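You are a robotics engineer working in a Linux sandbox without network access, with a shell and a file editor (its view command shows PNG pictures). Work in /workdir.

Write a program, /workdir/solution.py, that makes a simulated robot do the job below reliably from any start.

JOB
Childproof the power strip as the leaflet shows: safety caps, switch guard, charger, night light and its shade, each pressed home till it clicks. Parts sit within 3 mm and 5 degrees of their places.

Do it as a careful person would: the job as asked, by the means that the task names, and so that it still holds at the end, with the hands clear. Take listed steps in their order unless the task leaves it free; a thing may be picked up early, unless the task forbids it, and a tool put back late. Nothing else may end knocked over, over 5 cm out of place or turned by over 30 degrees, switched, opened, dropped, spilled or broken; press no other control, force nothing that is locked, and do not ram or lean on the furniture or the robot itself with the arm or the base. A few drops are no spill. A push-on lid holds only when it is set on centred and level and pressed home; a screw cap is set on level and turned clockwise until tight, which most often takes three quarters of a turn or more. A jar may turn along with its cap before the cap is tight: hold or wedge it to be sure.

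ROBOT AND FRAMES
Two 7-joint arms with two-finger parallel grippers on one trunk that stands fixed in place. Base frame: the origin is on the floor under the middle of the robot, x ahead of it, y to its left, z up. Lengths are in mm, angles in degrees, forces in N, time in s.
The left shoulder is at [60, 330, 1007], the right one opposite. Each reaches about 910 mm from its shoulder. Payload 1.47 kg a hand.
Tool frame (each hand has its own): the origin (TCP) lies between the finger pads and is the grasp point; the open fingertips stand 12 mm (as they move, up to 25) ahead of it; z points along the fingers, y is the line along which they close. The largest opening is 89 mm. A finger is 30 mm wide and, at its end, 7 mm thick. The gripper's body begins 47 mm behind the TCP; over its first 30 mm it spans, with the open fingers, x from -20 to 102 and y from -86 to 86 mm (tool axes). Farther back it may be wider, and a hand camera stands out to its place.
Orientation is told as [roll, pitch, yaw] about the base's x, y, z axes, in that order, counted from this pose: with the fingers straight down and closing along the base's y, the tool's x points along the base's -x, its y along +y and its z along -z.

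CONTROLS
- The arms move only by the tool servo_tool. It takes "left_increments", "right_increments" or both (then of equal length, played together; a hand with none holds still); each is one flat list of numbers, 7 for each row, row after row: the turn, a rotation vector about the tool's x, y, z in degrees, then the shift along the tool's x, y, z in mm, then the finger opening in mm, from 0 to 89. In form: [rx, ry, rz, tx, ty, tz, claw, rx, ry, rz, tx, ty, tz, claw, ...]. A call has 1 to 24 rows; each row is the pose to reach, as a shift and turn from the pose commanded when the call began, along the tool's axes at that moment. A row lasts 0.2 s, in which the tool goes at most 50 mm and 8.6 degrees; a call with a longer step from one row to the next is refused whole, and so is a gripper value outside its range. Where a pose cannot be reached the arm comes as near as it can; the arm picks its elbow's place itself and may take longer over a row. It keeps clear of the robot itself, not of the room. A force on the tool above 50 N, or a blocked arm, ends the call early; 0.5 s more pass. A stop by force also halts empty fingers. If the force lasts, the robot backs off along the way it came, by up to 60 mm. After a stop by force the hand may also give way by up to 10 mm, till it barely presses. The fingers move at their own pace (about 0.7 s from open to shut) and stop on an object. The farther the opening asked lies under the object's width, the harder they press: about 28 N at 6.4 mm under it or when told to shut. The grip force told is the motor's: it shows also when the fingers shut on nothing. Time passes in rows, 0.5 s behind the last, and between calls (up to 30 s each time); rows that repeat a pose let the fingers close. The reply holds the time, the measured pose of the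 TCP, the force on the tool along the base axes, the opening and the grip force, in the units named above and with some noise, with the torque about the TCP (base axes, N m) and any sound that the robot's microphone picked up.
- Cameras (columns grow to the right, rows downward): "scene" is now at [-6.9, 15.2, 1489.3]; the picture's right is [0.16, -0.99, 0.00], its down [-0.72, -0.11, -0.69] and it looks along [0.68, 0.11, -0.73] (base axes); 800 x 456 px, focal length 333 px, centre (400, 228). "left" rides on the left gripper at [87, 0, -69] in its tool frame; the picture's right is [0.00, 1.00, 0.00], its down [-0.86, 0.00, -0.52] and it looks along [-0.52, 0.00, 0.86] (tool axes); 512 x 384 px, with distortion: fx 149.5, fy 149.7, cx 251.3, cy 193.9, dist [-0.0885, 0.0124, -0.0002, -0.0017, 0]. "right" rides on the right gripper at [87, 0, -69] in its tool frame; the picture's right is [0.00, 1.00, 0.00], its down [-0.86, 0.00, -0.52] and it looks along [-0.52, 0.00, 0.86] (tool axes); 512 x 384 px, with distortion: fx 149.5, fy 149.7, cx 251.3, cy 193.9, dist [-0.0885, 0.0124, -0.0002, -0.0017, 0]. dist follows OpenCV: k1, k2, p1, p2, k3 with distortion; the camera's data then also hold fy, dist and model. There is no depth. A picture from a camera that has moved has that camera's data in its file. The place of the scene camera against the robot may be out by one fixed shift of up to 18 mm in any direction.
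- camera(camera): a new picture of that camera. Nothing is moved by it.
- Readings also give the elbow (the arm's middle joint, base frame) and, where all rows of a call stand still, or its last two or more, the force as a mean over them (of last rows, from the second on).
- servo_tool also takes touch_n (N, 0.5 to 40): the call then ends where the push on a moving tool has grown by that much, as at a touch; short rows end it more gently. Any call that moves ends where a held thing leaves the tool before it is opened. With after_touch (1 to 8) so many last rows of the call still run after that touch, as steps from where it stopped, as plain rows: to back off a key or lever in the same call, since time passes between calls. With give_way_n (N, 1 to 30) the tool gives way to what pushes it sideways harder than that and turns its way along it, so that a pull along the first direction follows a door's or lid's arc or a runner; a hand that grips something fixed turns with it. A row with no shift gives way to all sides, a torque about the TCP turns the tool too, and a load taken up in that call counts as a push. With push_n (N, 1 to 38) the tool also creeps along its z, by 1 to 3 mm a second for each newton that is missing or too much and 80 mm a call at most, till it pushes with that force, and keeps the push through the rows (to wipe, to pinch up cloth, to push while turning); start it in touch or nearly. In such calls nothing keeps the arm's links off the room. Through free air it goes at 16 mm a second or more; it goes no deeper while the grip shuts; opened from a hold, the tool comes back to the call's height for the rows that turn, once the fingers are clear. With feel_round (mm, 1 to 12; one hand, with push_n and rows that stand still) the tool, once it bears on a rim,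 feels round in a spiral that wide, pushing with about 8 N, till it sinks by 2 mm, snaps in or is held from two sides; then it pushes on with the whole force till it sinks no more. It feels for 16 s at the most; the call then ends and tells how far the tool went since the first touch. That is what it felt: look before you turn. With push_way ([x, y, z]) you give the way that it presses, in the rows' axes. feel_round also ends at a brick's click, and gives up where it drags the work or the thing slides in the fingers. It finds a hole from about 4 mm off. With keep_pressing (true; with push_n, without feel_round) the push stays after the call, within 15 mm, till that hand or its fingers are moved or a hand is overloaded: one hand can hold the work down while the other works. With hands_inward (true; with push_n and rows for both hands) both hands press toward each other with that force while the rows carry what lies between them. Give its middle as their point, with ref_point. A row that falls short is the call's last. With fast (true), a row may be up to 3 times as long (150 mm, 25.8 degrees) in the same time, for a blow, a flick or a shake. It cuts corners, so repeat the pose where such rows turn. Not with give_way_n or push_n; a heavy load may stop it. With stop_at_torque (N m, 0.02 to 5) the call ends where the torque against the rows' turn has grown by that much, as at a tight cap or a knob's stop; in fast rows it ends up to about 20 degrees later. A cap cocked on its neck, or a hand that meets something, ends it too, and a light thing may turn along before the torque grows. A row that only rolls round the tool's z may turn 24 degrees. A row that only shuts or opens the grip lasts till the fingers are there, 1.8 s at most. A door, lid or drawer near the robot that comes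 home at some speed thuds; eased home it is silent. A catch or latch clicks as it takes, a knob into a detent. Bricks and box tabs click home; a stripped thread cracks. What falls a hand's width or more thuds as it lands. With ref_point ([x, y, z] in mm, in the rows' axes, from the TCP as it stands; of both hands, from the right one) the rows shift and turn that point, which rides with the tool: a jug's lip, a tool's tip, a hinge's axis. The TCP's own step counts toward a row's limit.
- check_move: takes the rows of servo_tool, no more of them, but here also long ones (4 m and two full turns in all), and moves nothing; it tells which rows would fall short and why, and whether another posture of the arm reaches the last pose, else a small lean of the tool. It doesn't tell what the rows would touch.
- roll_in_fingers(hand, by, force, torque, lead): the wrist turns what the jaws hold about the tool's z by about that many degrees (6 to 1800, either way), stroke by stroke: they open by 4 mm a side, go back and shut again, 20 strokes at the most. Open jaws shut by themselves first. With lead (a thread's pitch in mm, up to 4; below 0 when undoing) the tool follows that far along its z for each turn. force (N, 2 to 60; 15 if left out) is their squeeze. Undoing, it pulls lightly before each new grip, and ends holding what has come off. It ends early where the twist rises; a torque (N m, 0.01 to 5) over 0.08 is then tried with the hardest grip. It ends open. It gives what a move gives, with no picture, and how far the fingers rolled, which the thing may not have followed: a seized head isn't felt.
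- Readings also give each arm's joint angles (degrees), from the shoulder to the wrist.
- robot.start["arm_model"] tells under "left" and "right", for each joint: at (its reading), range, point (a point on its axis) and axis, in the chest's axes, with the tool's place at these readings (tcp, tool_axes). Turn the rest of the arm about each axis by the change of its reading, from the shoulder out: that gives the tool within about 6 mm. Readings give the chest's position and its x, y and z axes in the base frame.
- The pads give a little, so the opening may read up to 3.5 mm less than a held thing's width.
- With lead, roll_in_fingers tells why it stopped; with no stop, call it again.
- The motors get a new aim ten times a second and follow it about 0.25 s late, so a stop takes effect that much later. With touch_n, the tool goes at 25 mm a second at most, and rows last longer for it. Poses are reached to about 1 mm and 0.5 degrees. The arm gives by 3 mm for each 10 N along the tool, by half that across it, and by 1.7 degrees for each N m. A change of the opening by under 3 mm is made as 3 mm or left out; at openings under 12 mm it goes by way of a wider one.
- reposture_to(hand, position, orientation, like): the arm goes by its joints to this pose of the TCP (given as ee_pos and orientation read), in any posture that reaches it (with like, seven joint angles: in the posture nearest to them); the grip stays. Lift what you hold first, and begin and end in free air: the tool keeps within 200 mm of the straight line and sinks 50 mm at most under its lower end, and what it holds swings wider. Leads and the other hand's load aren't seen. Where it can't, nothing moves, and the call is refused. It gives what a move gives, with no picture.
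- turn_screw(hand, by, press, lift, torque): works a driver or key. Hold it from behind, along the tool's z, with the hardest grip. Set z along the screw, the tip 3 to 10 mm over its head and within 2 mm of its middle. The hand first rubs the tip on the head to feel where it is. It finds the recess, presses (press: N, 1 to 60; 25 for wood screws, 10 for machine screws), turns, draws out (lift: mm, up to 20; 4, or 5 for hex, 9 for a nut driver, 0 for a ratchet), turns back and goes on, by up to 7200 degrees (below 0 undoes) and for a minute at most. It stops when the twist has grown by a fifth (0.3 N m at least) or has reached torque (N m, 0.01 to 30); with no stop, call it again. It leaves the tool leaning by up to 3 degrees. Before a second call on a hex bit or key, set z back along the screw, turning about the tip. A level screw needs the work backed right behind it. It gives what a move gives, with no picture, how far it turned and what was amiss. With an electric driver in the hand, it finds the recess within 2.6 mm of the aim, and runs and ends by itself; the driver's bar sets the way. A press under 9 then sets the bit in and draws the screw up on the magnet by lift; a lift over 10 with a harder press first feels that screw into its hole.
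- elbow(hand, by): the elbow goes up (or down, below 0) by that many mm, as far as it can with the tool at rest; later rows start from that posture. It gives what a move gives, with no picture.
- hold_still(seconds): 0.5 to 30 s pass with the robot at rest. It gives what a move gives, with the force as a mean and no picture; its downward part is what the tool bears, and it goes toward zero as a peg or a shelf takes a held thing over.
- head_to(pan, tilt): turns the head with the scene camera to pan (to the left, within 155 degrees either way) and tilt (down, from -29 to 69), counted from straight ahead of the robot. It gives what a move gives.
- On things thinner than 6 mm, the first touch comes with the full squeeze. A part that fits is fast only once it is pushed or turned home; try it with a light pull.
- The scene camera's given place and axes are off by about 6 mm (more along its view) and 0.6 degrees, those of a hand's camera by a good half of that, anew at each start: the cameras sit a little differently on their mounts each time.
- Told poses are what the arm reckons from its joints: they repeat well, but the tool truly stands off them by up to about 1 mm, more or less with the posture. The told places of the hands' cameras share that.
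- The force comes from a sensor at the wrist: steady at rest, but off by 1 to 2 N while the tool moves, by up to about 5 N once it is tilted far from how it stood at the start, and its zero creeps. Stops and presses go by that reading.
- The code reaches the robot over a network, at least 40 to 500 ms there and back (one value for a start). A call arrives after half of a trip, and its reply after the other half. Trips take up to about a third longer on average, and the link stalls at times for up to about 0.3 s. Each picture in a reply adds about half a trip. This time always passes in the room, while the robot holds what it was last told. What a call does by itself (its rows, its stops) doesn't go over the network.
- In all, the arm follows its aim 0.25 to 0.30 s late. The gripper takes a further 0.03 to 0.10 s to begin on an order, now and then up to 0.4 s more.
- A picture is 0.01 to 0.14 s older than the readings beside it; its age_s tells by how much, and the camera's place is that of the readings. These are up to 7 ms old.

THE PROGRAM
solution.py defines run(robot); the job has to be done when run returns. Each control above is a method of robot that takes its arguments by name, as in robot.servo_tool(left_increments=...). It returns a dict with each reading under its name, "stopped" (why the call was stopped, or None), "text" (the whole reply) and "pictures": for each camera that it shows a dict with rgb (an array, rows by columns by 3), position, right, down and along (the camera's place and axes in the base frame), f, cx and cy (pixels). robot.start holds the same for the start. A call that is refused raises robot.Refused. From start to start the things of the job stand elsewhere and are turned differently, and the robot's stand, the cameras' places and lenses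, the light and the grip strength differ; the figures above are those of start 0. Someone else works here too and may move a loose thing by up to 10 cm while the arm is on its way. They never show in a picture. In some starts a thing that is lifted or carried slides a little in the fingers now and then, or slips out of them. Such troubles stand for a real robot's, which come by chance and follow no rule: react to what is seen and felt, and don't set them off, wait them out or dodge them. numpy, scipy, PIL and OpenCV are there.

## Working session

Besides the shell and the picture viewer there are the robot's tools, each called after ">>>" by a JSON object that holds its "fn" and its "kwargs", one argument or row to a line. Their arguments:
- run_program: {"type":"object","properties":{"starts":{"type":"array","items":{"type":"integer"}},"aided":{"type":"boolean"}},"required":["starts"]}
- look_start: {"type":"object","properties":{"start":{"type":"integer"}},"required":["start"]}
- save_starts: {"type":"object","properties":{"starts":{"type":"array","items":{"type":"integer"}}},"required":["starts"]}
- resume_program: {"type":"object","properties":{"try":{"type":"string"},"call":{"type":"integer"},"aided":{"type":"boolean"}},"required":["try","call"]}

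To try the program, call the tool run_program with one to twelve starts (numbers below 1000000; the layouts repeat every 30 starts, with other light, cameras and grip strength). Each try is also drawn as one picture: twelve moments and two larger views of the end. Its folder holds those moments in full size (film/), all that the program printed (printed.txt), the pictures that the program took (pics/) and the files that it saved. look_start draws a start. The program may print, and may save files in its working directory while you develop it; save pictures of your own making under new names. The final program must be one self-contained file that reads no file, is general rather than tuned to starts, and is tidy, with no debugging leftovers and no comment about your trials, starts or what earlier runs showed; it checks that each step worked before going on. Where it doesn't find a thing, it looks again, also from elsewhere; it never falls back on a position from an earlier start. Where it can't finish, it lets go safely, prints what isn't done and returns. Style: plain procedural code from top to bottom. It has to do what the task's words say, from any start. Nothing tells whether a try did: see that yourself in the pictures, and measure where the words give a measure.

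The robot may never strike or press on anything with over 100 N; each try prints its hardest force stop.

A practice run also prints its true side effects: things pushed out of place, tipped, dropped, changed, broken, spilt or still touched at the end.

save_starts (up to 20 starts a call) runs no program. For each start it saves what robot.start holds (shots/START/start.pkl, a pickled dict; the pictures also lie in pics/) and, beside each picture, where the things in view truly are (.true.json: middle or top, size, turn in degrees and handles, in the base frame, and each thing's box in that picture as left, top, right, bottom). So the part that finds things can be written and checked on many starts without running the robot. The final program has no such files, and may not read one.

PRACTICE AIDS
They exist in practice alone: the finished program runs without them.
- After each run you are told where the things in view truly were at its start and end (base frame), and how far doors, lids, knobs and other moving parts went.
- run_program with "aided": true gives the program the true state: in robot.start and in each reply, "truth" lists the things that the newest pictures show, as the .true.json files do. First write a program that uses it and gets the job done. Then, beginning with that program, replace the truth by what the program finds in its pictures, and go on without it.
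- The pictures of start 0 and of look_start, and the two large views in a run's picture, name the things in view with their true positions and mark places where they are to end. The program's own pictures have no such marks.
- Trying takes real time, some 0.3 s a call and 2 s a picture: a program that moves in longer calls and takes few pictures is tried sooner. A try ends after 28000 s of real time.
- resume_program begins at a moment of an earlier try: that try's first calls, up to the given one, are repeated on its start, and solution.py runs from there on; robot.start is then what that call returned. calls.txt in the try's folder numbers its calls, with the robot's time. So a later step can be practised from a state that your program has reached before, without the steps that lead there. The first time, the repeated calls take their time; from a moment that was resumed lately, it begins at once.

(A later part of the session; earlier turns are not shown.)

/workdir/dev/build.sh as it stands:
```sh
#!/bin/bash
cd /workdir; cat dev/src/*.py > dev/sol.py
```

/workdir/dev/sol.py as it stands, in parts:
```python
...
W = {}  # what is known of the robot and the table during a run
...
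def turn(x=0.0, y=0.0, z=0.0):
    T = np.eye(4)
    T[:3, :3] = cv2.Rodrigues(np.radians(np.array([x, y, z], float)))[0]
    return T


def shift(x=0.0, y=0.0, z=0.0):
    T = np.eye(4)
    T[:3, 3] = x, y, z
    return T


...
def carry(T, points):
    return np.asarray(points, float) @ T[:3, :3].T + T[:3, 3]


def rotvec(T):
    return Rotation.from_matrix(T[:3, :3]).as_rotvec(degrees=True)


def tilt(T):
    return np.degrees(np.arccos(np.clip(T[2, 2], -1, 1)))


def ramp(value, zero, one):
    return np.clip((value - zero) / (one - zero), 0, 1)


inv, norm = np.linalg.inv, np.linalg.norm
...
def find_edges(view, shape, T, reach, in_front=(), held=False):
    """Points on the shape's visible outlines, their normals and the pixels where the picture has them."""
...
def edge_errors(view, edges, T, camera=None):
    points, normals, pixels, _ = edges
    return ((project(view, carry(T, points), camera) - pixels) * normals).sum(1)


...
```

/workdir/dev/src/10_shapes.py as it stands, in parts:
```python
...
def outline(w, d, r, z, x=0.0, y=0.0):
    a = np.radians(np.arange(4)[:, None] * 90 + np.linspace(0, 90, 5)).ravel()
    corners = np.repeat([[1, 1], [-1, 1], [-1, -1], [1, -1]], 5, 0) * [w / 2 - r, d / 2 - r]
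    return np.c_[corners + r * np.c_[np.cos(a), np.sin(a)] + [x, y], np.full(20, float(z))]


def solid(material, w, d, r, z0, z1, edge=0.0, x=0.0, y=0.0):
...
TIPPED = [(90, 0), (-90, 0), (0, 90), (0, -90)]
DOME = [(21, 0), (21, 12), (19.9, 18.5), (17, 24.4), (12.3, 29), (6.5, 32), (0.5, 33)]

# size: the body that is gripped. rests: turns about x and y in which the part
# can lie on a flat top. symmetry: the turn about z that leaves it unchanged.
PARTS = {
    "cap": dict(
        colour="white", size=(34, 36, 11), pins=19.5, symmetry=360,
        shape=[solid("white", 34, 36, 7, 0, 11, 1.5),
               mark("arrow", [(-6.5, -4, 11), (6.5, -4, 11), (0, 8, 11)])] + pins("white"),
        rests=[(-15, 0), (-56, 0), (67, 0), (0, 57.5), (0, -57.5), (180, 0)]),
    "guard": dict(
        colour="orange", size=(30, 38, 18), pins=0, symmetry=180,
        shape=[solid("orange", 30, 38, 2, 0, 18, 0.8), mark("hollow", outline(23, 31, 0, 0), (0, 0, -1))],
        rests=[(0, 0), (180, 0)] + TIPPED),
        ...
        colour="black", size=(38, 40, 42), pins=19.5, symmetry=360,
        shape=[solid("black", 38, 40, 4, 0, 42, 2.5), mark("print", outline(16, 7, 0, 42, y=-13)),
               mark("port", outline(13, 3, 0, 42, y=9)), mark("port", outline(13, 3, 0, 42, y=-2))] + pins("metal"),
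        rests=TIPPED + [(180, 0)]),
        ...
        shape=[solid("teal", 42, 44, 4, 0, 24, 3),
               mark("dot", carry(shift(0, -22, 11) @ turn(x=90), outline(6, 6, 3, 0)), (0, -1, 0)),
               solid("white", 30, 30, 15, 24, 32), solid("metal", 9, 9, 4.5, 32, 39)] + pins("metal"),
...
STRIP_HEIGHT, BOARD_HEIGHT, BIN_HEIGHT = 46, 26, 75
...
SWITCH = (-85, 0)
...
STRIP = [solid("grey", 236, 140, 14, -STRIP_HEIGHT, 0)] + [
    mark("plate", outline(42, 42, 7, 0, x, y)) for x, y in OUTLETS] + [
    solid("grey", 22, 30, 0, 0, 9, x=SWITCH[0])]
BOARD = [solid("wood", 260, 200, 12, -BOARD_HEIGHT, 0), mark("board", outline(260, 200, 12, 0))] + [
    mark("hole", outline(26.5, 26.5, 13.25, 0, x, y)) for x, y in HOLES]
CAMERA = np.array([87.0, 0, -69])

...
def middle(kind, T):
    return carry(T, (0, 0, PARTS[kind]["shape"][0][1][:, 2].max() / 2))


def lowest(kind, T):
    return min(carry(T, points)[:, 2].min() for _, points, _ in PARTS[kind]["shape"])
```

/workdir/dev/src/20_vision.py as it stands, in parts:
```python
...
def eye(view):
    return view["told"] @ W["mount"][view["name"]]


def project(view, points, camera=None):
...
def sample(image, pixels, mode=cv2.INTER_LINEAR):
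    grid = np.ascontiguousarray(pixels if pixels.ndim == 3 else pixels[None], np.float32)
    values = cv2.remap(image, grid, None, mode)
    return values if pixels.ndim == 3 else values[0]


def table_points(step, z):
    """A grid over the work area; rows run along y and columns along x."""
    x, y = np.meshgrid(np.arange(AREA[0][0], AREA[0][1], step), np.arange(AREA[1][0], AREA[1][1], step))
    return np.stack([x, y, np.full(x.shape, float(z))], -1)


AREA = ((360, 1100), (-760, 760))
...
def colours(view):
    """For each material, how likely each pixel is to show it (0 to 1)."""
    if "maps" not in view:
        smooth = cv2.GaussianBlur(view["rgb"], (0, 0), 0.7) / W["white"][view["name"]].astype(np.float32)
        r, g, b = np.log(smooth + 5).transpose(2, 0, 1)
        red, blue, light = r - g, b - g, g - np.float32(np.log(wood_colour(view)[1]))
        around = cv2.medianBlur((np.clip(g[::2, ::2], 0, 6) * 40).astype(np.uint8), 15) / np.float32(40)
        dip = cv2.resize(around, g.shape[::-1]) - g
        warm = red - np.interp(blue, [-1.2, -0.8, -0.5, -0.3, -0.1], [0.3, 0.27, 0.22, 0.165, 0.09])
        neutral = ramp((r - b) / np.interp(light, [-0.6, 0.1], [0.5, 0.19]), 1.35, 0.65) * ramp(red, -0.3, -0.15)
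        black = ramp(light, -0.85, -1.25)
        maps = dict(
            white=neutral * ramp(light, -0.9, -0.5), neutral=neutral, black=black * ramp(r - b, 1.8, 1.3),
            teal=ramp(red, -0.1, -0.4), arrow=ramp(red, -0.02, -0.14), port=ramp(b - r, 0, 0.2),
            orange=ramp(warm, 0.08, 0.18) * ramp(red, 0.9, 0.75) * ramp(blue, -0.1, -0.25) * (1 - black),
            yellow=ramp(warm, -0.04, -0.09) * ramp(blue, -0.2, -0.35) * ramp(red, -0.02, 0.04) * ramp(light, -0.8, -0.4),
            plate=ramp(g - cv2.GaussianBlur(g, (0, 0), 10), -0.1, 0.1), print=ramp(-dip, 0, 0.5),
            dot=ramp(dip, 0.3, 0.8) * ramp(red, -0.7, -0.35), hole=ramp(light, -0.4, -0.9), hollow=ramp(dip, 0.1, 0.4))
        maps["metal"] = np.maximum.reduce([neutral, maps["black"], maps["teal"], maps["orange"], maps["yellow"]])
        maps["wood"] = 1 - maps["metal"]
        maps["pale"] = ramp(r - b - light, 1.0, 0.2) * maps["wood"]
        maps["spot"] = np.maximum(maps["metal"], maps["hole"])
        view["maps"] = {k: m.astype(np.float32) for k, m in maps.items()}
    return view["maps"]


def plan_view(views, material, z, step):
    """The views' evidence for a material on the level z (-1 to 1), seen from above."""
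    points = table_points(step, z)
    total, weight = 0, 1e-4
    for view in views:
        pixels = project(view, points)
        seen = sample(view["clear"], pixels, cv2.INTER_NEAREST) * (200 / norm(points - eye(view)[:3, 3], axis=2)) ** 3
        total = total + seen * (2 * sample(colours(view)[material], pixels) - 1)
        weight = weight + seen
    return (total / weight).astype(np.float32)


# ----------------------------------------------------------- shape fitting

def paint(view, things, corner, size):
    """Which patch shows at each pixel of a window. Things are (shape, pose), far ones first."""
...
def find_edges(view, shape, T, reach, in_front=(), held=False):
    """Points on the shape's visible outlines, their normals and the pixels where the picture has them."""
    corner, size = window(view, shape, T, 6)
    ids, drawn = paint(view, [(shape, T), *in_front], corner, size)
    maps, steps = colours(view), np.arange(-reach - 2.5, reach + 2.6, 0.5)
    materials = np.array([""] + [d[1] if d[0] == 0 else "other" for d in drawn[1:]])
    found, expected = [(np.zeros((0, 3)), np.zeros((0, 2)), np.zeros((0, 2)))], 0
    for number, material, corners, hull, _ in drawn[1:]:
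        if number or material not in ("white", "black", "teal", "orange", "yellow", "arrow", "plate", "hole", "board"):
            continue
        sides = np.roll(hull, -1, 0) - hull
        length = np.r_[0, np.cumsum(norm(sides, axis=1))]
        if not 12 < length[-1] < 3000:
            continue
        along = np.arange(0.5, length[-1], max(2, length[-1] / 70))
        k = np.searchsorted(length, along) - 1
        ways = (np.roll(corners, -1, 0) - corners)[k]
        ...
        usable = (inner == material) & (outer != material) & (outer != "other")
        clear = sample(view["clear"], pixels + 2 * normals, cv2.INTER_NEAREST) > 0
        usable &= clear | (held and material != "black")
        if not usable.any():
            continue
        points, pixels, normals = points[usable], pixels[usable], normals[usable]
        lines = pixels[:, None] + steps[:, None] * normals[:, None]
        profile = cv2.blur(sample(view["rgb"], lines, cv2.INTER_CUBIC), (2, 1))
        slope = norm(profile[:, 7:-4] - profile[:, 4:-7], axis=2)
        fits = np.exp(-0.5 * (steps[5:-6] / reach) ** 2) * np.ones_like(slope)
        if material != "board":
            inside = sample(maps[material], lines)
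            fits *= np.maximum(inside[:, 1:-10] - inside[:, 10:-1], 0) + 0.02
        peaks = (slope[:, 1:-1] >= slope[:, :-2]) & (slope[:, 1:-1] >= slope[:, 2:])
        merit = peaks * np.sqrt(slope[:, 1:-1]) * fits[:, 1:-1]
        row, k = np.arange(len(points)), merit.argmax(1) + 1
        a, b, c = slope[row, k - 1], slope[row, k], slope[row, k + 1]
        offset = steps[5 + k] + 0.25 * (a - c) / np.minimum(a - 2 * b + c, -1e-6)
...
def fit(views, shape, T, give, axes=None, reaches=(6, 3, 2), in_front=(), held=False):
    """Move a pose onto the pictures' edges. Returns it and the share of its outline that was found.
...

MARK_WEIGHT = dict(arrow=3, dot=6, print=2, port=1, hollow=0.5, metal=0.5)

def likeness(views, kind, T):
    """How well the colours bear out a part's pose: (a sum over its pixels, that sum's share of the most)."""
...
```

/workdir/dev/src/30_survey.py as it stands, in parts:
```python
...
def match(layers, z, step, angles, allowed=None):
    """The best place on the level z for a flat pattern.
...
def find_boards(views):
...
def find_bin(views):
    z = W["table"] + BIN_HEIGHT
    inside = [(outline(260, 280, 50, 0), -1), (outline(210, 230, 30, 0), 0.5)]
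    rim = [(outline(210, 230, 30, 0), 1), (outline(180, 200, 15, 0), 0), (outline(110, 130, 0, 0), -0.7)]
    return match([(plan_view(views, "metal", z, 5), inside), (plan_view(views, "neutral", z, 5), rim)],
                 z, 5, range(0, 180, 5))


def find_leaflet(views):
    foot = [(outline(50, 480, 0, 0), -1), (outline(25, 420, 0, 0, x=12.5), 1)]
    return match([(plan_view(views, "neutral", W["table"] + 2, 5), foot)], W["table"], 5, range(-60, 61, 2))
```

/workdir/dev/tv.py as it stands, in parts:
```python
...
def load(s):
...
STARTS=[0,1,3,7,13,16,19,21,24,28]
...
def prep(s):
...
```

View /workdir/pics/a.png

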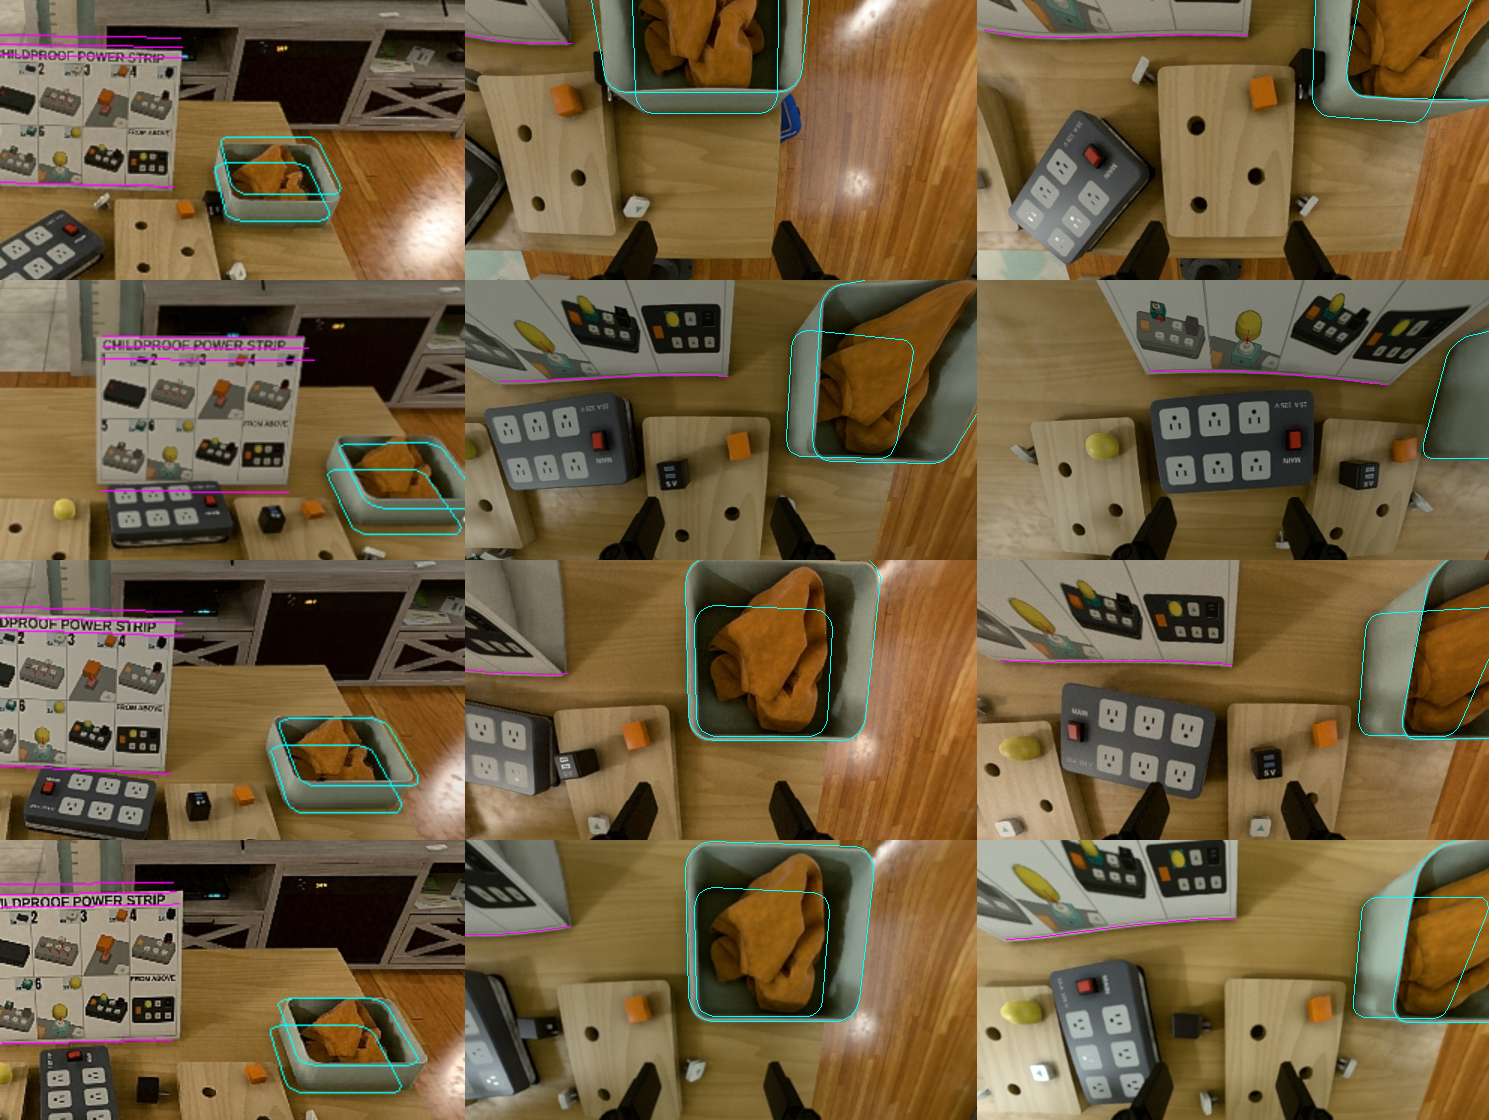

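```bash
cd /workdir/dev; python3 - <<'E'
s=open('src/10_shapes.py').read()
s=s.replace('''CAMERA = np''','''BIN = [solid("neutral", 210, 230, 30, -BIN_HEIGHT, 0)]
LEAFLET = [solid("neutral", 190 - x, 430, 0, 0, min(12 + 1.9 * x, 265), x=93 + x / 2) for x in range(0, 141, 4)]
CAMERA = np''')
s=s.replace('solid("grey", 22, 30, 0, 0, 9, x=SWITCH[0])','solid("grey", 22, 30, 0, 0, 10, x=SWITCH[0])')
open('src/10_shapes.py','w').write(s)
s=open('src/30_survey.py').read()
a=s.index('    return match([(plan_view(views, "metal", z, 5)');b=s.index('def find_leaflet')
s=s[:a]+'''    score, T = match([(plan_view(views, "metal", z, 5), inside), (plan_view(views, "neutral", z, 5), rim)],
                     z, 5, range(0, 180, 5))
    near = sorted(views, key=lambda view: norm(eye(view)[:3, 3] - T[:3, 3]))[:4]
    fits = [fit(near, BIN, T @ turn(z=a), (20, 20, 0, 0, 0, 8), reaches=(12, 8, 4, 2)) for a in (0, 90)]
    return [(BIN, max(fits, key=lambda found: found[1])[0])] if score > 0.3 else []


'''+s[b:]
s=s.replace('''    return match([(plan_view(views, "neutral", W["table"] + 2, 5), foot)], W["table"], 5, range(-60, 61, 2))
''','''    score, T = match([(plan_view(views, "neutral", W["table"] + 2, 5), foot)], W["table"], 5, range(-60, 61, 2))
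    return [(LEAFLET, T)] if score > 0.5 else []


def cells(points):
    return (points[..., :2] - [AREA[0][0], AREA[1][0]]) / 2


def relief(parts=()):
    """A height map of the table with its furniture and the given parts."""
    heights = np.full(table_points(2, 0).shape[:2], W["table"], np.float32)
    things = [(STRIP, W["strip"])] + [(BOARD, T) for T in W["boards"]] + W["others"]
    things += [(PARTS[part["kind"]]["shape"], part["pose"]) for part in parts]
    patches = [carry(T, points) for shape, T in things for _, points, normal in shape if normal is None]
    for points in sorted(patches, key=lambda points: points[:, 2].max()):
        hull = cv2.convexHull((cells(points) * 16).astype(np.int32))
        cv2.fillConvexPoly(heights, hull, float(points[:, 2].max()), shift=4)
    return heights


def height_at(heights, points):
    column, row = np.moveaxis(cells(np.asarray(points)).round().astype(int), -1, 0)
    return heights[np.clip(row, 0, len(heights) - 1), np.clip(column, 0, heights.shape[1] - 1)]
''')
open('src/30_survey.py','w').write(s)
s=open('src/20_vision.py').read()
s=s.replace('''material not in ("white", "black", "teal", "orange", "yellow", "arrow", "plate", "hole", "board"):''','''material in ("wood", "grey", "metal", "print", "port", "dot", "hollow"):''')
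open('src/20_vision.py','w').write(s)
E
cat > src/35_parts.py <<'E'

# ----------------------------------------------------------- finding parts

def patch_of_table(centre, half, step, z):
    x, y = np.meshgrid(*[np.arange(c - half, c + half + 0.1, step) for c in centre[:2]])
    return np.stack([x, y, np.full(x.shape, float(z))], -1)


def unobstructed(view, point, heights):
    """The view without the pixels where something stands in front of a point."""
    spots = patch_of_table(point, 90, 1.5, 0).reshape(-1, 3)
    spots[:, 2] = height_at(heights, spots)
    towards = (eye(view)[:3, 3] - point)[:2]
    spots = spots[(spots[:, 2] > point[2] - 8) & ((spots - point)[:, :2] @ towards > 10 * norm(towards))]
    hidden = np.zeros_like(view["clear"])
    column, row = np.clip(project(view, spots), 0, np.array(hidden.shape[::-1]) - 1).astype(int).T
    hidden[row, column] = 1
    colours(view)
    return dict(view, clear=view["clear"] & ~cv2.dilate(hidden, np.ones((4, 4))))


def resting(kind, rest, yaw, spot, level):
    """The pose of a part whose middle is over a spot and which lies on a level."""
    T = turn(z=yaw) @ turn(*rest)
    return shift(*(spot[:2] - middle(kind, T)[:2]), level - lowest(kind, T)) @ T


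def guesses(views, kind, point):
    """Poses in which a part might rest about a point, each moved onto the part's colour."""
    part, ground, found = PARTS[kind], relief(), []
    levels = np.unique(height_at(ground, patch_of_table(point, 12, 12, 0)))
    options = [(rest, level) for rest in part["rests"] for level in levels[levels < W["table"] + 50]]
    if part["pins"]:
        options += [((0, 0), z - part["pins"]) for z in levels if W["table"] < z < W["table"] + 50]
    for rest, level in options:
        z = middle(kind, resting(kind, rest, 0, point, level))[2]
        spots = patch_of_table(point, 60, 2, z)
        votes = cv2.GaussianBlur(evidence(views, part["colour"], spots), (0, 0), 5)[15:-15, 15:-15]
        spot = spots[15:-15, 15:-15].reshape(-1, 3)[votes.argmax()]
        found += [resting(kind, rest, yaw, spot, level)
                  for yaw in range(0, part["symmetry"] if rest[0] % 180 == rest[1] == 0 else 360, 15)]
    return found


def spins(kind, T):
    return [T @ turn(z=a) for a in range(0, PARTS[kind]["symmetry"], 90)]


def recognise(views, kind, poses):
    """The best of these poses once fitted: (pose, quality up to 1, its lead over other spins)."""
    shape = PARTS[kind]["shape"]

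    def refine(T, give):
        T, share = fit(views, shape, T, give)
        total, fraction = likeness(views, kind, T)
        return total * (0.8 + 0.2 * share), T, min(share, fraction)

    def best(fits):
        return sorted(fits, key=lambda found: -found[0])

    chosen = []
    for T in sorted(poses, key=lambda T: -likeness(views, kind, T)[0]):
        if len(chosen) < 6 and all(norm(T[:3, 2] - other[:3, 2]) + abs(T[2, 3] - other[2, 3]) / 20 > 0.4
                                   for other in chosen):
            chosen.append(T)
    T = best(refine(T, (8, 8, 2, 3, 3, 10)) for T in chosen)[0][1]
    fits = best(refine(spun, (5, 5, 3, 6, 6, 6)) for spun in spins(kind, T))
    return fits[0][1], fits[0][2], fits[0][0] - fits[1][0] if len(fits) > 1 else np.inf
E
python3 - <<'E'
s=open('/workdir/dev/src/20_vision.py').read()
a=s.index('def plan_view');b=s.index('# ----------------------------------------------------------- shape')
s=s[:a]+'''def evidence(views, material, points):
    """The views' evidence for a material at a grid of points, from -1 to 1."""
    total, weight = 0, 1e-4
    for view in views:
        pixels = project(view, points)
        seen = sample(view["clear"], pixels, cv2.INTER_NEAREST) * (200 / norm(points - eye(view)[:3, 3], axis=2)) ** 3
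        total = total + seen * (2 * sample(colours(view)[material], pixels) - 1)
        weight = weight + seen
    return (total / weight).astype(np.float32)


def plan_view(views, material, z, step):
    return evidence(views, material, table_points(step, z))


'''+s[b:]
open('/workdir/dev/src/20_vision.py','w').write(s)
E
cat >> tv.py <<'E'
def full(s):
    import os
    V,T=prep(s);f=f'/tmp/lay{s}.pkl'
    if not os.path.exists(f):
        S=[v for v in V if v['tag']=='survey'];pickle.dump((find_boards(S),find_bin(S)+find_leaflet(S)),open(f,'wb'))
    W['boards'],W['others']=pickle.load(open(f,'rb'))
    return V,T
CZ=dict(cap=-4.5,light=9.5,charger=11,guard=9,shade=16.5)
def overlay(v,kind,T,half=40,k=2):
    x,y=project(v,middle(kind,T)).astype(int);x=np.clip(x,half,511-half);y=np.clip(y,half,383-half)
    im=v['rgb']*(.6+.4*v['clear'][...,None])/W['white'][v['name']];im=im[y-half:y+half,x-half:x+half];im=(im*200/np.percentile(im,97)).clip(0,255).astype(np.uint8)
    im=cv2.resize(im,None,fx=k,fy=k,interpolation=cv2.INTER_CUBIC)
    for d in paint(v,[(PARTS[kind]['shape'],T)],(0,0),(512,384))[1][1:]:
        cv2.polylines(im,[(((d[3]-[x-half,y-half]+.5)*k-.5)*16).astype(np.int32)],True,(255,0,255) if d[4] else (255,0,0),1,cv2.LINE_AA,4)
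    return im
def sheet(R,n,f='/workdir/pics/a.png'):
    R=list(R)
    while len(R)%n:R.append(R[0]*0)
    cv2.imwrite(f,np.vstack([np.hstack(R[i:i+n]) for i in range(0,len(R),n)])[:,:,::-1])
E
cat > t9.py <<'E'
from tv import *
R=[];rng=np.random.default_rng(0)
for s in (STARTS if len(sys.argv)<2 else map(int,sys.argv[1:])):
    V,T=full(s)
    b=[t for t in T if 'bin' in t['name']][0];print('start',s,'bin',(W['others'][0][1][:2,3]-b['centre'][:2]).round(),rotvec(W['others'][0][1]).round()[2])
    for t in T:
        vs=[v for v in V if v['tag'][0]=='part' and v['tag'][1]==t]
        if len(vs)<2: continue
        k=t['name'].split()[-1];c=np.array(t['centre'])+rng.normal(0,5,3);c[2]=t['centre'][2]+4;t0=time.time()
        vs=[unobstructed(v,c,relief()) for v in vs]
        P,q,lead=recognise(vs,k,guesses(vs,k,c))
        e=carry(P,(0,0,CZ[k]))-t['centre'];per=PARTS[k]['symmetry'];dy=(np.degrees(np.arctan2(P[1,0],P[0,0]))-t['yaw']+per/2)%per-per/2
        bad=norm(e)>2.5 or abs(tilt(P)-t['tilt'])>4 or (abs(dy)>4 and abs(P[2,0])<.95)
        print('  ','BAD' if bad else '   ',k.ljust(7),e.round(1),'tilt',t['tilt'],round(tilt(P)),'dyaw',round(dy,1),'q',round(q,2),'lead',round(min(lead,999)),round(time.time()-t0,1),'s')
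        if bad or len(sys.argv)>1: R+=[overlay(v,k,P) for v in vs]
sheet(R[:64],8)
E
bash build.sh; python3 t9.py 1 13 28
```

```text
start 1 bin [2. 1.] 0.0
       cap     [0.2 1.2 1.3] tilt 57 57 dyaw -0.2 q 0.78 lead 75 0.3 s
       cap     [1.1 1.4 0.7] tilt 16 14 dyaw -0.2 q 0.95 lead 267 0.3 s
   BAD cap     [1.4 0.6 1.4] tilt 0 6 dyaw 0.2 q 0.95 lead 230 0.4 s
       cap     [ 0.1  0.7 -1. ] tilt 55 52 dyaw 0.2 q 0.76 lead 80 0.3 s
       guard   [-0.3  0.6 -0.7] tilt 0 1 dyaw -0.3 q 0.85 lead 903 0.2 s
   BAD charger [-0.7  1.1 -2.9] tilt 0 2 dyaw 0.5 q 0.4 lead 38 0.3 s
       light   [-0.2  0.3 -0.4] tilt 90 92 dyaw 163.4 q 0.75 lead 15 0.5 s
   BAD shade   [0.4 1.5 4.7] tilt 0 4 dyaw -0.1 q 1.0 lead 999 0.1 s
start 13 bin [ 0. -1.] 0.0
       cap     [ 0.  -0.1  0.2] tilt 57 57 dyaw 1.2 q 0.75 lead 26 0.3 s
       cap     [0.1 0.6 0. ] tilt 57 57 dyaw -0.8 q 0.94 lead 182 0.3 s
       cap     [-0.4 -1.1  0.5] tilt 0 2 dyaw 1.1 q 0.98 lead 279 0.4 s
       cap     [-0.6 -0.5 -0.5] tilt 57 57 dyaw -0.2 q 0.84 lead 10 0.3 s
       guard   [-0.6 -0.7 -1.2] tilt 0 1 dyaw 0.5 q 0.98 lead 811 0.2 s
       charger [-1.6 -0.4 -1.8] tilt 0 3 dyaw -0.1 q 0.46 lead 62 0.3 s
       light   [-0.5  0.3 -1.8] tilt 90 88 dyaw 38.4 q 0.76 lead 72 0.5 s
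   BAD shade   [0.2 0.2 3.9] tilt 0 3 dyaw 0.0 q 1.0 lead 999 0.1 s
start 28 bin [-1. -0.] -0.0
       cap     [ 0.  -0.8  0.4] tilt 57 57 dyaw 0.3 q 0.93 lead 153 0.3 s
       cap     [-0.4 -1.2  0.7] tilt 0 3 dyaw -0.5 q 0.95 lead 229 0.3 s
   BAD cap     [ 0.  -1.1  2.3] tilt 67 67 dyaw 0.1 q 0.78 lead 139 0.3 s
   BAD cap     [-0.4 -0.3  1.7] tilt 57 58 dyaw -88.4 q 0.67 lead 2 0.3 s
   BAD guard   [-0.5 -0.4  0.5] tilt 0 8 dyaw -0.1 q 0.81 lead 642 0.2 s
   BAD charger [-1.8 -1.  -2.8] tilt 90 88 dyaw -107.2 q 0.66 lead 4 0.3 s
   BAD light   [-0.9 -1.1 -1.5] tilt 90 91 dyaw 128.4 q 0.77 lead 33 0.5 s
   BAD shade   [-0.  -1.6  3.1] tilt 0 1 dyaw 0.3 q 0.96 lead 999 0.1 s
```

View /workdir/pics/a.png

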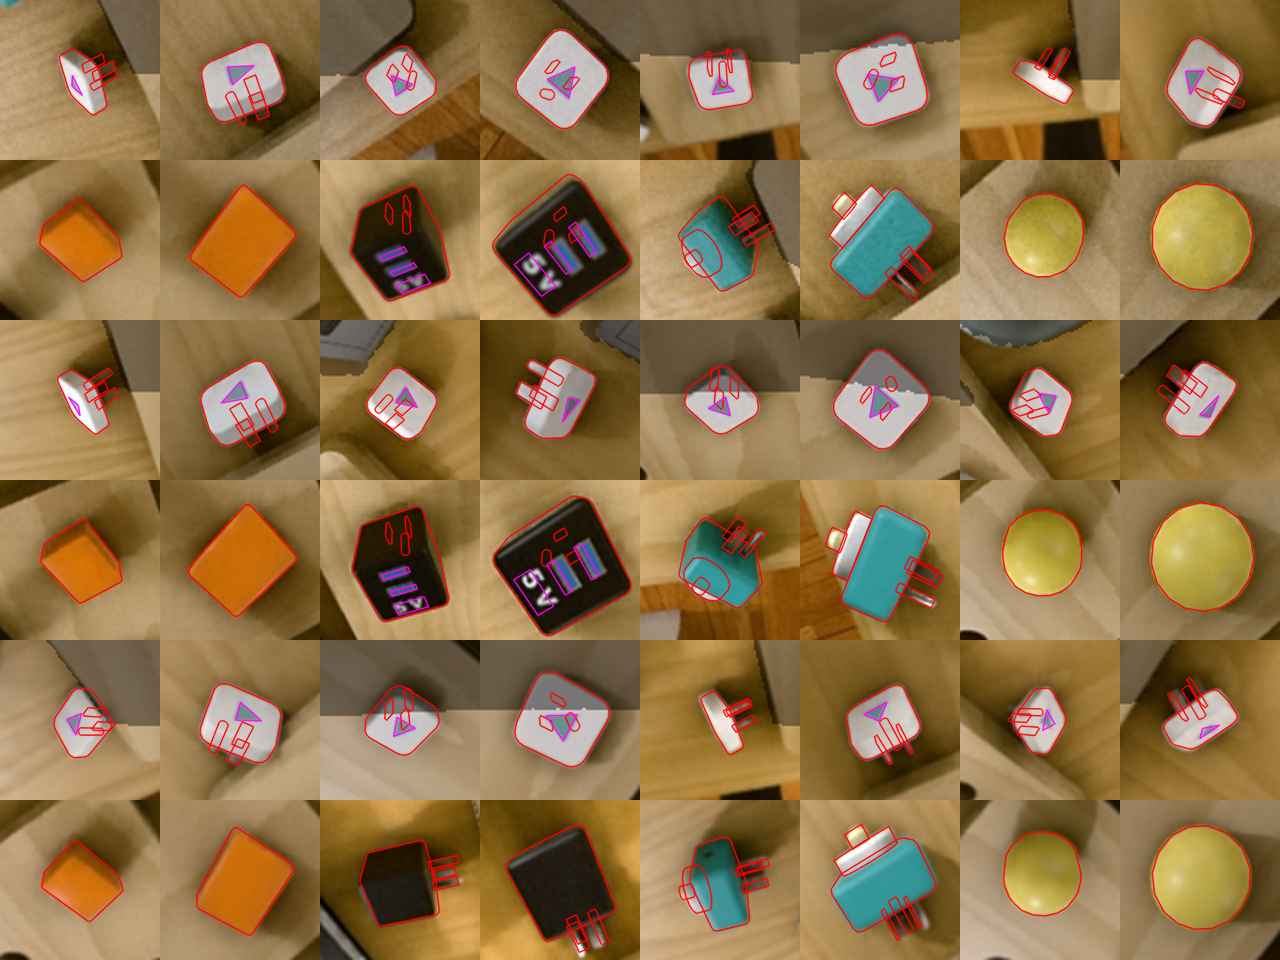

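```bash
cd /workdir/dev; python3 - <<'E'
s=open('src/35_parts.py').read()
s=s.replace("spots[:, 2] > point[2] - 8) &","spots[:, 2] > height_at(heights, point) + 5) &")
open('src/35_parts.py','w').write(s)
E
bash build.sh; cat > t10.py <<'E'
from tv import *
R={k:[] for k in('shade','charger','light','guard')}
for s in STARTS:
    V,T=full(s)
    for t in T:
        vs=[v for v in V if v['tag'][0]=='part' and v['tag'][1]==t];k=t['name'].split()[-1]
        if len(vs)<2 or k not in R: continue
        if t['tilt']==0:
            P=shift(*t['centre'][:2],766)@turn(z=t['yaw']);P=fit(vs,PARTS[k]['shape'],P,(2,2,0,0,0,1))[0]
            R[k]+=[overlay(v,k,P,36,4) for v in vs+[v for v in V if v['tag']=='cal' and sample(v['clear'],project(v,P[None,:3,3]),0)[0] and norm(eye(v)[:3,3]-P[:3,3])<230][:1]]
        elif k=='light':
            c=np.array(t['centre'],float);P=recognise(vs,k,guesses(vs,k,c))[0];R[k]+=[overlay(v,k,P,36,4) for v in vs]
print({k:len(r) for k,r in R.items()})
sheet(R['shade'][:5]+R['charger'][:5]+R['light'][:15],5)
E
python3 t10.py
```

```text
{'shade': 20, 'charger': 10, 'light': 20, 'guard': 20}
```

View /workdir/pics/a.png

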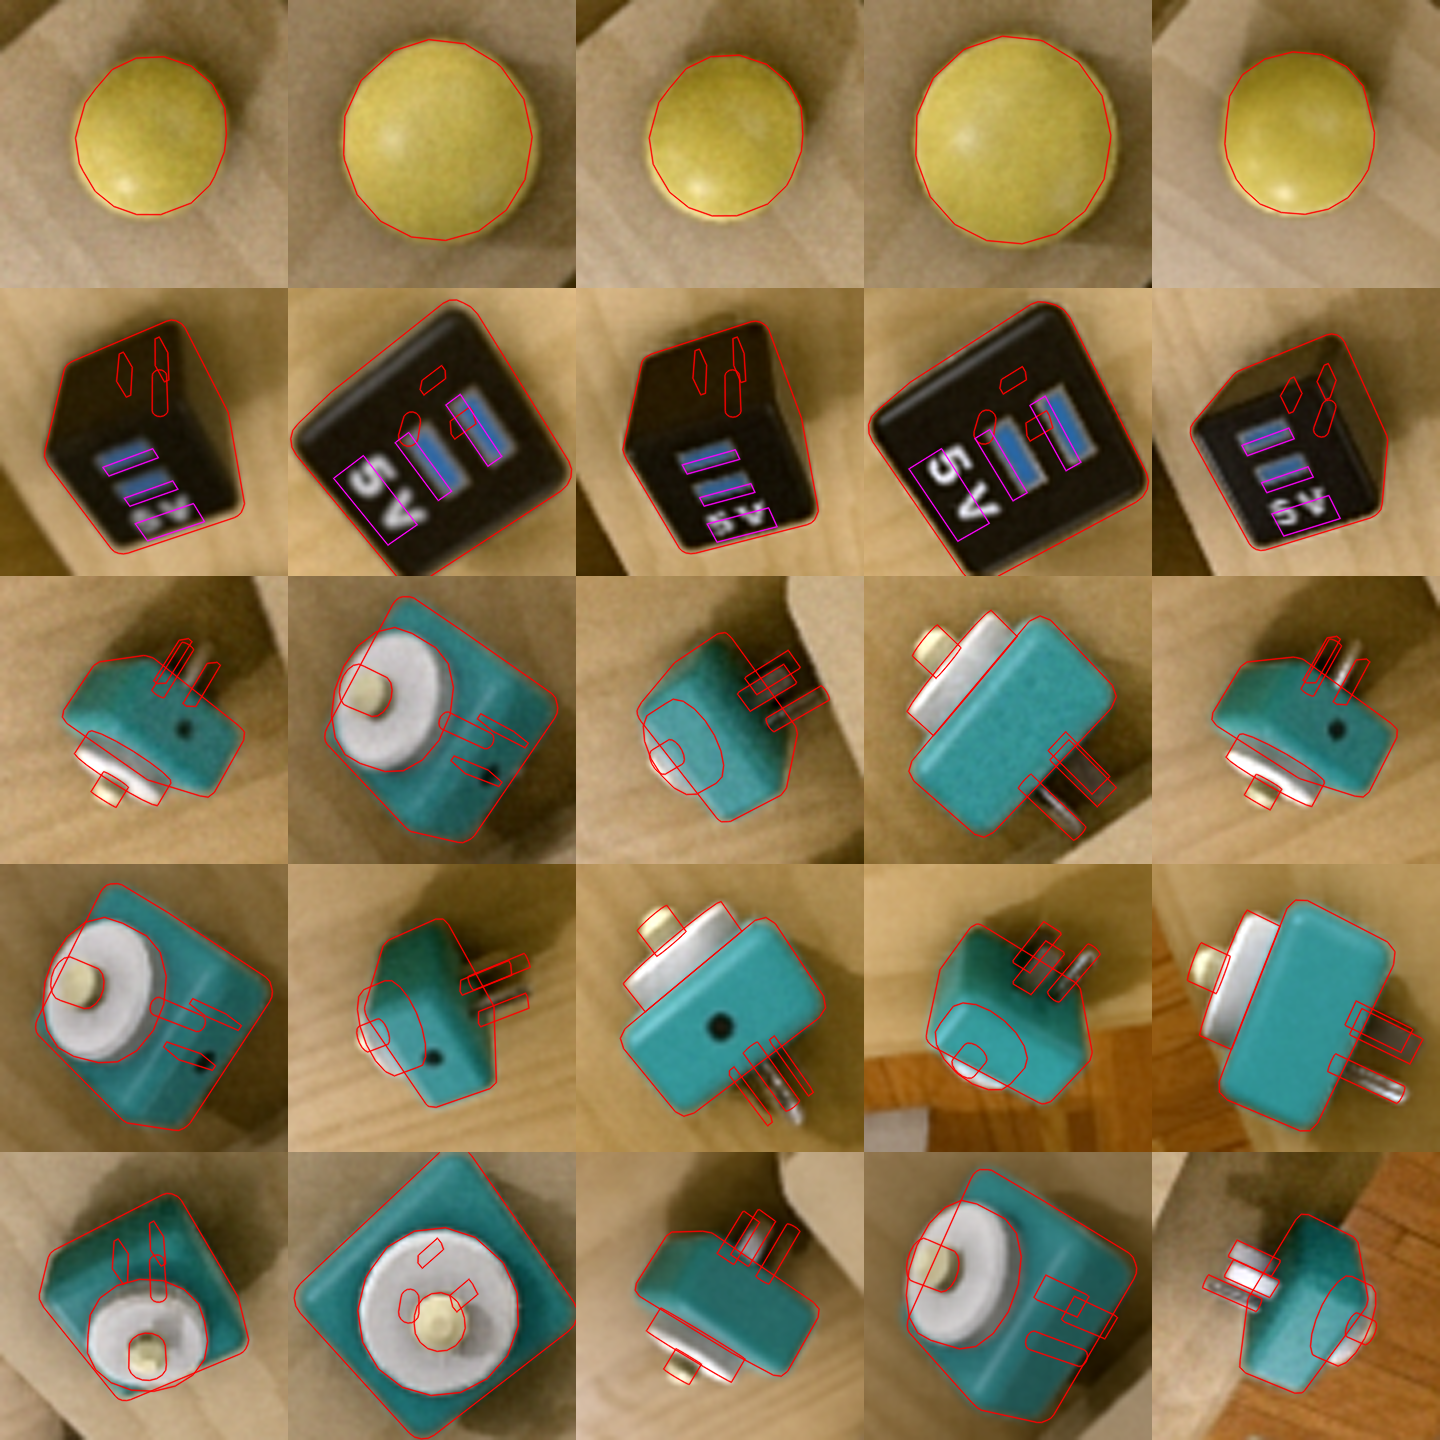

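```bash
cd /workdir/dev; cat > t11.py <<'E'
from tv import *
import collections
E=collections.defaultdict(list);R=[];D=[]
for s in STARTS:
    V,T=full(s)
    for gam in (1,2.2):
      for v in V:
        colours(v)
        if gam!=1: v['rgb0']=v['rgb'];v['rgb']=(v['rgb']/255)**gam*255*1.5
      for v in V:
        if v['tag']=='cal':
            P=fit([v],STRIP,W['strip'],(2,2,0,0,0,1),reaches=(2,))[0];e=find_edges(v,STRIP,P,2);E['plate',gam]+=list(edge_errors(v,e,P))
      for t in T:
        vs=[v for v in V if v['tag'][0]=='part' and v['tag'][1]==t];k=t['name'].split()[-1]
        if len(vs)<2: continue
        if t['tilt']==0:
            sh=PARTS[k]['shape'];P=shift(*t['centre'][:2],766)@turn(z=t['yaw']);P=fit(vs,sh,P,(2,2,0,0,0,1))[0]
            for v in vs:
                e=find_edges(v,sh[:1],P,2);r=edge_errors(v,e,P);E[k,gam]+=list(r)
                if k=='shade' and gam==1:
                    for z,x in zip(e[0][:,2],r): E['dome',int(z//5)*5].append(x*norm(eye(v)[:3,3]-P[:3,3])/150)
        if k=='light' and gam==1:
            for v in vs:
                x,y=project(v,np.array(t['centre'],float)).astype(int);c=lambda im:cv2.resize(im[max(y-36,0):,max(x-36,0):][:72,:72],None,fx=2,fy=2)
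                R+=[c(v['rgb'].astype(np.uint8)),c((colours(v)['dot']*255).astype(np.uint8)[...,None].repeat(3,2))]
for k in sorted(E): print(k,len(E[k]),'model outside by',np.median(E[k]).round(2),'mad',np.median(np.abs(E[k]-np.median(E[k]))).round(2))
sheet(R,10)
E
python3 t11.py
```

```text
('cap', 1) 1672 model outside by -0.0 mad 0.14
('cap', 2.2) 1630 model outside by 0.15 mad 0.15
('charger', 1) 599 model outside by 0.55 mad 0.39
('charger', 2.2) 587 model outside by 0.3 mad 0.21
('dome', 0) 385 model outside by -0.16 mad 0.25
('dome', 5) 26 model outside by -0.11 mad 0.42
('dome', 10) 277 model outside by -0.14 mad 0.37
('dome', 15) 352 model outside by -0.38 mad 0.35
('dome', 20) 160 model outside by -0.74 mad 0.38
('guard', 1) 1298 model outside by 0.27 mad 0.21
('guard', 2.2) 1234 model outside by 0.37 mad 0.23
('light', 1) 126 model outside by 0.54 mad 0.3
('light', 2.2) 129 model outside by 0.39 mad 0.19
('plate', 1) 24217 model outside by -0.24 mad 0.14
('plate', 2.2) 24215 model outside by -0.02 mad 0.12
('shade', 1) 1200 model outside by -0.27 mad 0.33
('shade', 2.2) 1202 model outside by -0.27 mad 0.37
```

View /workdir/pics/a.png

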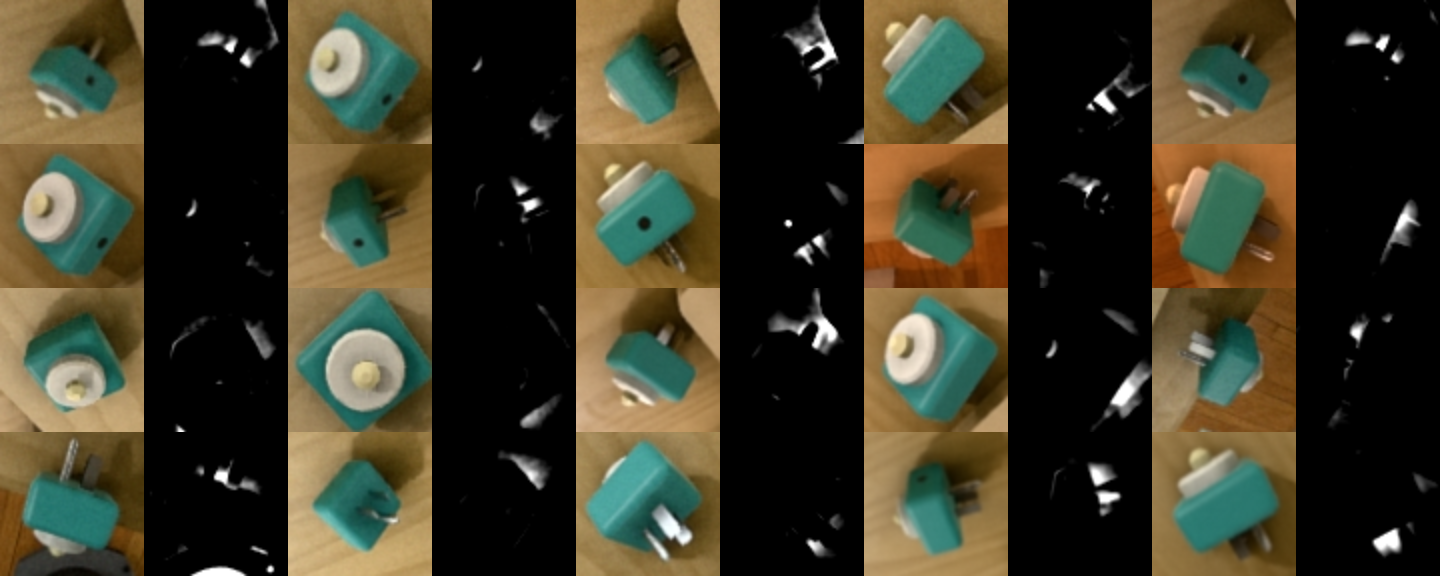

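```bash
cd /workdir/dev; python3 - <<'E'
s=open('src/20_vision.py').read()
s=s.replace('''dot=ramp(dip, 0.3, 0.8) * ramp(red, -0.7, -0.35), hole''','''dot=cv2.dilate(ramp(cv2.morphologyEx(g, cv2.MORPH_BLACKHAT, np.ones((9, 9))), 0.1, 0.3), np.ones((3, 3))),
            hole''')
s=s.replace('''        slope = norm(profile[:, 7:-4] - profile[:, 4:-7], axis=2)
''','''        linear = np.abs(profile) ** 2.2 / (2.2 * profile.mean((1, 2), keepdims=True).clip(1) ** 1.2)
        slope = norm(linear[:, 7:-4] - linear[:, 4:-7], axis=2)
''')
s=s.replace("MARK_WEIGHT = dict(arrow=3, dot=6,","MARK_WEIGHT = dict(arrow=3, dot=8,")
open('src/20_vision.py','w').write(s)
s=open('src/10_shapes.py').read()
s=s.replace("[(21, 0), (21, 12), (19.9, 18.5), (17, 24.4), (12.3, 29), (6.5, 32), (0.5, 33)]","[(21.2, 0), (21.2, 14), (20.3, 19.5), (17.9, 24.8), (13.4, 29.2), (7, 32), (0.5, 33)]")
s=s.replace("outline(16, 7, 0, 42, y=-13)","outline(14, 7, 0, 42, y=-11.5)").replace("outline(13, 3, 0, 42, y=9)","outline(12, 3.5, 0, 42, y=10.5)").replace("outline(13, 3, 0, 42, y=-2)","outline(12, 3.5, 0, 42, y=-0.5)")
s=s.replace('solid("black", 38, 40, 4, 0, 42, 2.5)','solid("black", 38, 40, 4, 0, 42, 3)').replace('solid("orange", 30, 38, 2, 0, 18, 0.8)','solid("orange", 30, 38, 2.5, 0, 18, 1.5)')
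s=s.replace("shift(0, -22, 11) @ turn(x=90), outline(6, 6, 3, 0)","shift(0, -22, 12) @ turn(x=90), outline(5, 5, 2.5, 0)")
s=s.replace("(-56, 0)","(-55, 0)").replace("(0, 57.5), (0, -57.5)","(0, 57), (0, -57)")
open('src/10_shapes.py','w').write(s)
s=open('src/35_parts.py').read()
s=s[:s.index('def spins')]+'''def apart(kind, A, B):
    """How far two poses of a part are turned from each other, in degrees."""
    if kind == "shade":
        return tilt(inv(A) @ B)
    return min(norm(rotvec(inv(A) @ B @ turn(z=a))) for a in range(0, 360, PARTS[kind]["symmetry"]))


def recognise(views, kind, poses):
    """The best of these poses once fitted: (pose, quality up to 1, its lead over those turned otherwise)."""
    def refine(T, give):
        T, share = fit(views, PARTS[kind]["shape"], T, give)
        total, fraction = likeness(views, kind, T)
        return total + 0.2 * abs(total) * (share - 1), T, share, fraction

    chosen = []
    for T in sorted(poses, key=lambda T: -likeness(views, kind, T)[0]):
        if len(chosen) < 14 and all(apart(kind, T, other) > 25 or abs(T[2, 3] - other[2, 3]) > 8 for other in chosen):
            chosen.append(T)
    fits = sorted((refine(T, (8, 8, 0.5, 0, 0, 10)) for T in chosen), key=lambda found: -found[0])
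    if fits[0][2] < 0.8:
        leaning = [refine(found[1], (8, 8, 8, 12, 12, 10)) for found in fits[:5]]
        if max(leaning, key=lambda found: found[0])[2] > fits[0][2] + 0.15:
            fits = sorted(leaning + fits, key=lambda found: -found[0])
    score, T, share, fraction = fits[0]
    rivals = [found[0] for found in fits if apart(kind, T, found[1]) > 45]
    return T, min(share, fraction), score - max(rivals, default=0)
'''
open('src/35_parts.py','w').write(s)
E
bash build.sh; python3 t9.py > /tmp/o.txt; grep -c cap /tmp/o.txt; awk '/BAD/ || /start/ || $(NF-4)<0.65 || $(NF-2)<40' /tmp/o.txt
```

```text
39
start 0 bin [1. 1.] -0.0
   BAD light   [ 1.  -2.8  2.1] tilt 46 58 dyaw -179.0 q 0.62 lead 797 0.6 s
start 1 bin [2. 1.] 0.0
   BAD charger [0.5 0.  0.2] tilt 0 0 dyaw -179.9 q 0.5 lead 104 0.4 s
       light   [-0.1  1.  -0.1] tilt 90 90 dyaw 0.6 q 0.75 lead 5 0.5 s
start 3 bin [-0. -1.] -0.0
       cap     [-0.2 -0.5  0. ] tilt 57 57 dyaw -0.5 q 0.63 lead 4 0.4 s
   BAD charger [-4.4  0.2 -3.9] tilt 77 90 dyaw 123.5 q 0.57 lead 4 0.3 s
   BAD light   [ 1.2 -5.  -4.8] tilt 46 73 dyaw -179.2 q 0.52 lead 146 0.6 s
start 7 bin [ 0. -0.] -180.0
   BAD charger [19.6  1.8  0.1] tilt 90 90 dyaw 139.6 q 0.72 lead 11 0.3 s
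start 13 bin [ 0. -1.] 0.0
   BAD charger [-0.3 -0.9 -0.2] tilt 0 0 dyaw -179.6 q 0.58 lead 128 0.3 s
start 16 bin [ 1. -1.] -0.0
   BAD cap     [ -0.1 -26.2  23.9] tilt 67 15 dyaw -142.6 q 0.15 lead 21 0.5 s
   BAD charger [ 0.5 -0.8  0.1] tilt 0 1 dyaw 180.0 q 0.58 lead 142 0.4 s
   BAD light   [14.7 -8.7 12.6] tilt 0 55 dyaw -32.0 q 0.04 lead 999 0.6 s
start 19 bin [1. 0.] 0.0
       cap     [ 0.2 -0.1 -0.2] tilt 57 57 dyaw -1.0 q 0.51 lead 2 0.4 s
       charger [-0.  -0.2 -0.2] tilt 90 90 dyaw -0.4 q 0.61 lead 140 0.3 s
   BAD light   [ 1.9 -2.8  1.9] tilt 48 58 dyaw -87.5 q 0.67 lead 916 0.6 s
start 21 bin [ 3. -1.] 1.0
       cap     [ 0.2  0.4 -0.1] tilt 57 57 dyaw 0.7 q 0.58 lead 147 0.3 s
   BAD charger [ 0.5 -0.1  0.1] tilt 0 0 dyaw 179.8 q 0.66 lead 259 0.3 s
start 24 bin [1. 1.] 0.0
   BAD charger [ 0.6 -0.3  0.2] tilt 0 0 dyaw 179.7 q 0.6 lead 165 0.3 s
start 28 bin [-1. -0.] -0.0
       charger [-0.7 -1.  -0.1] tilt 90 90 dyaw 12.1 q 0.64 lead 2 0.3 s
```

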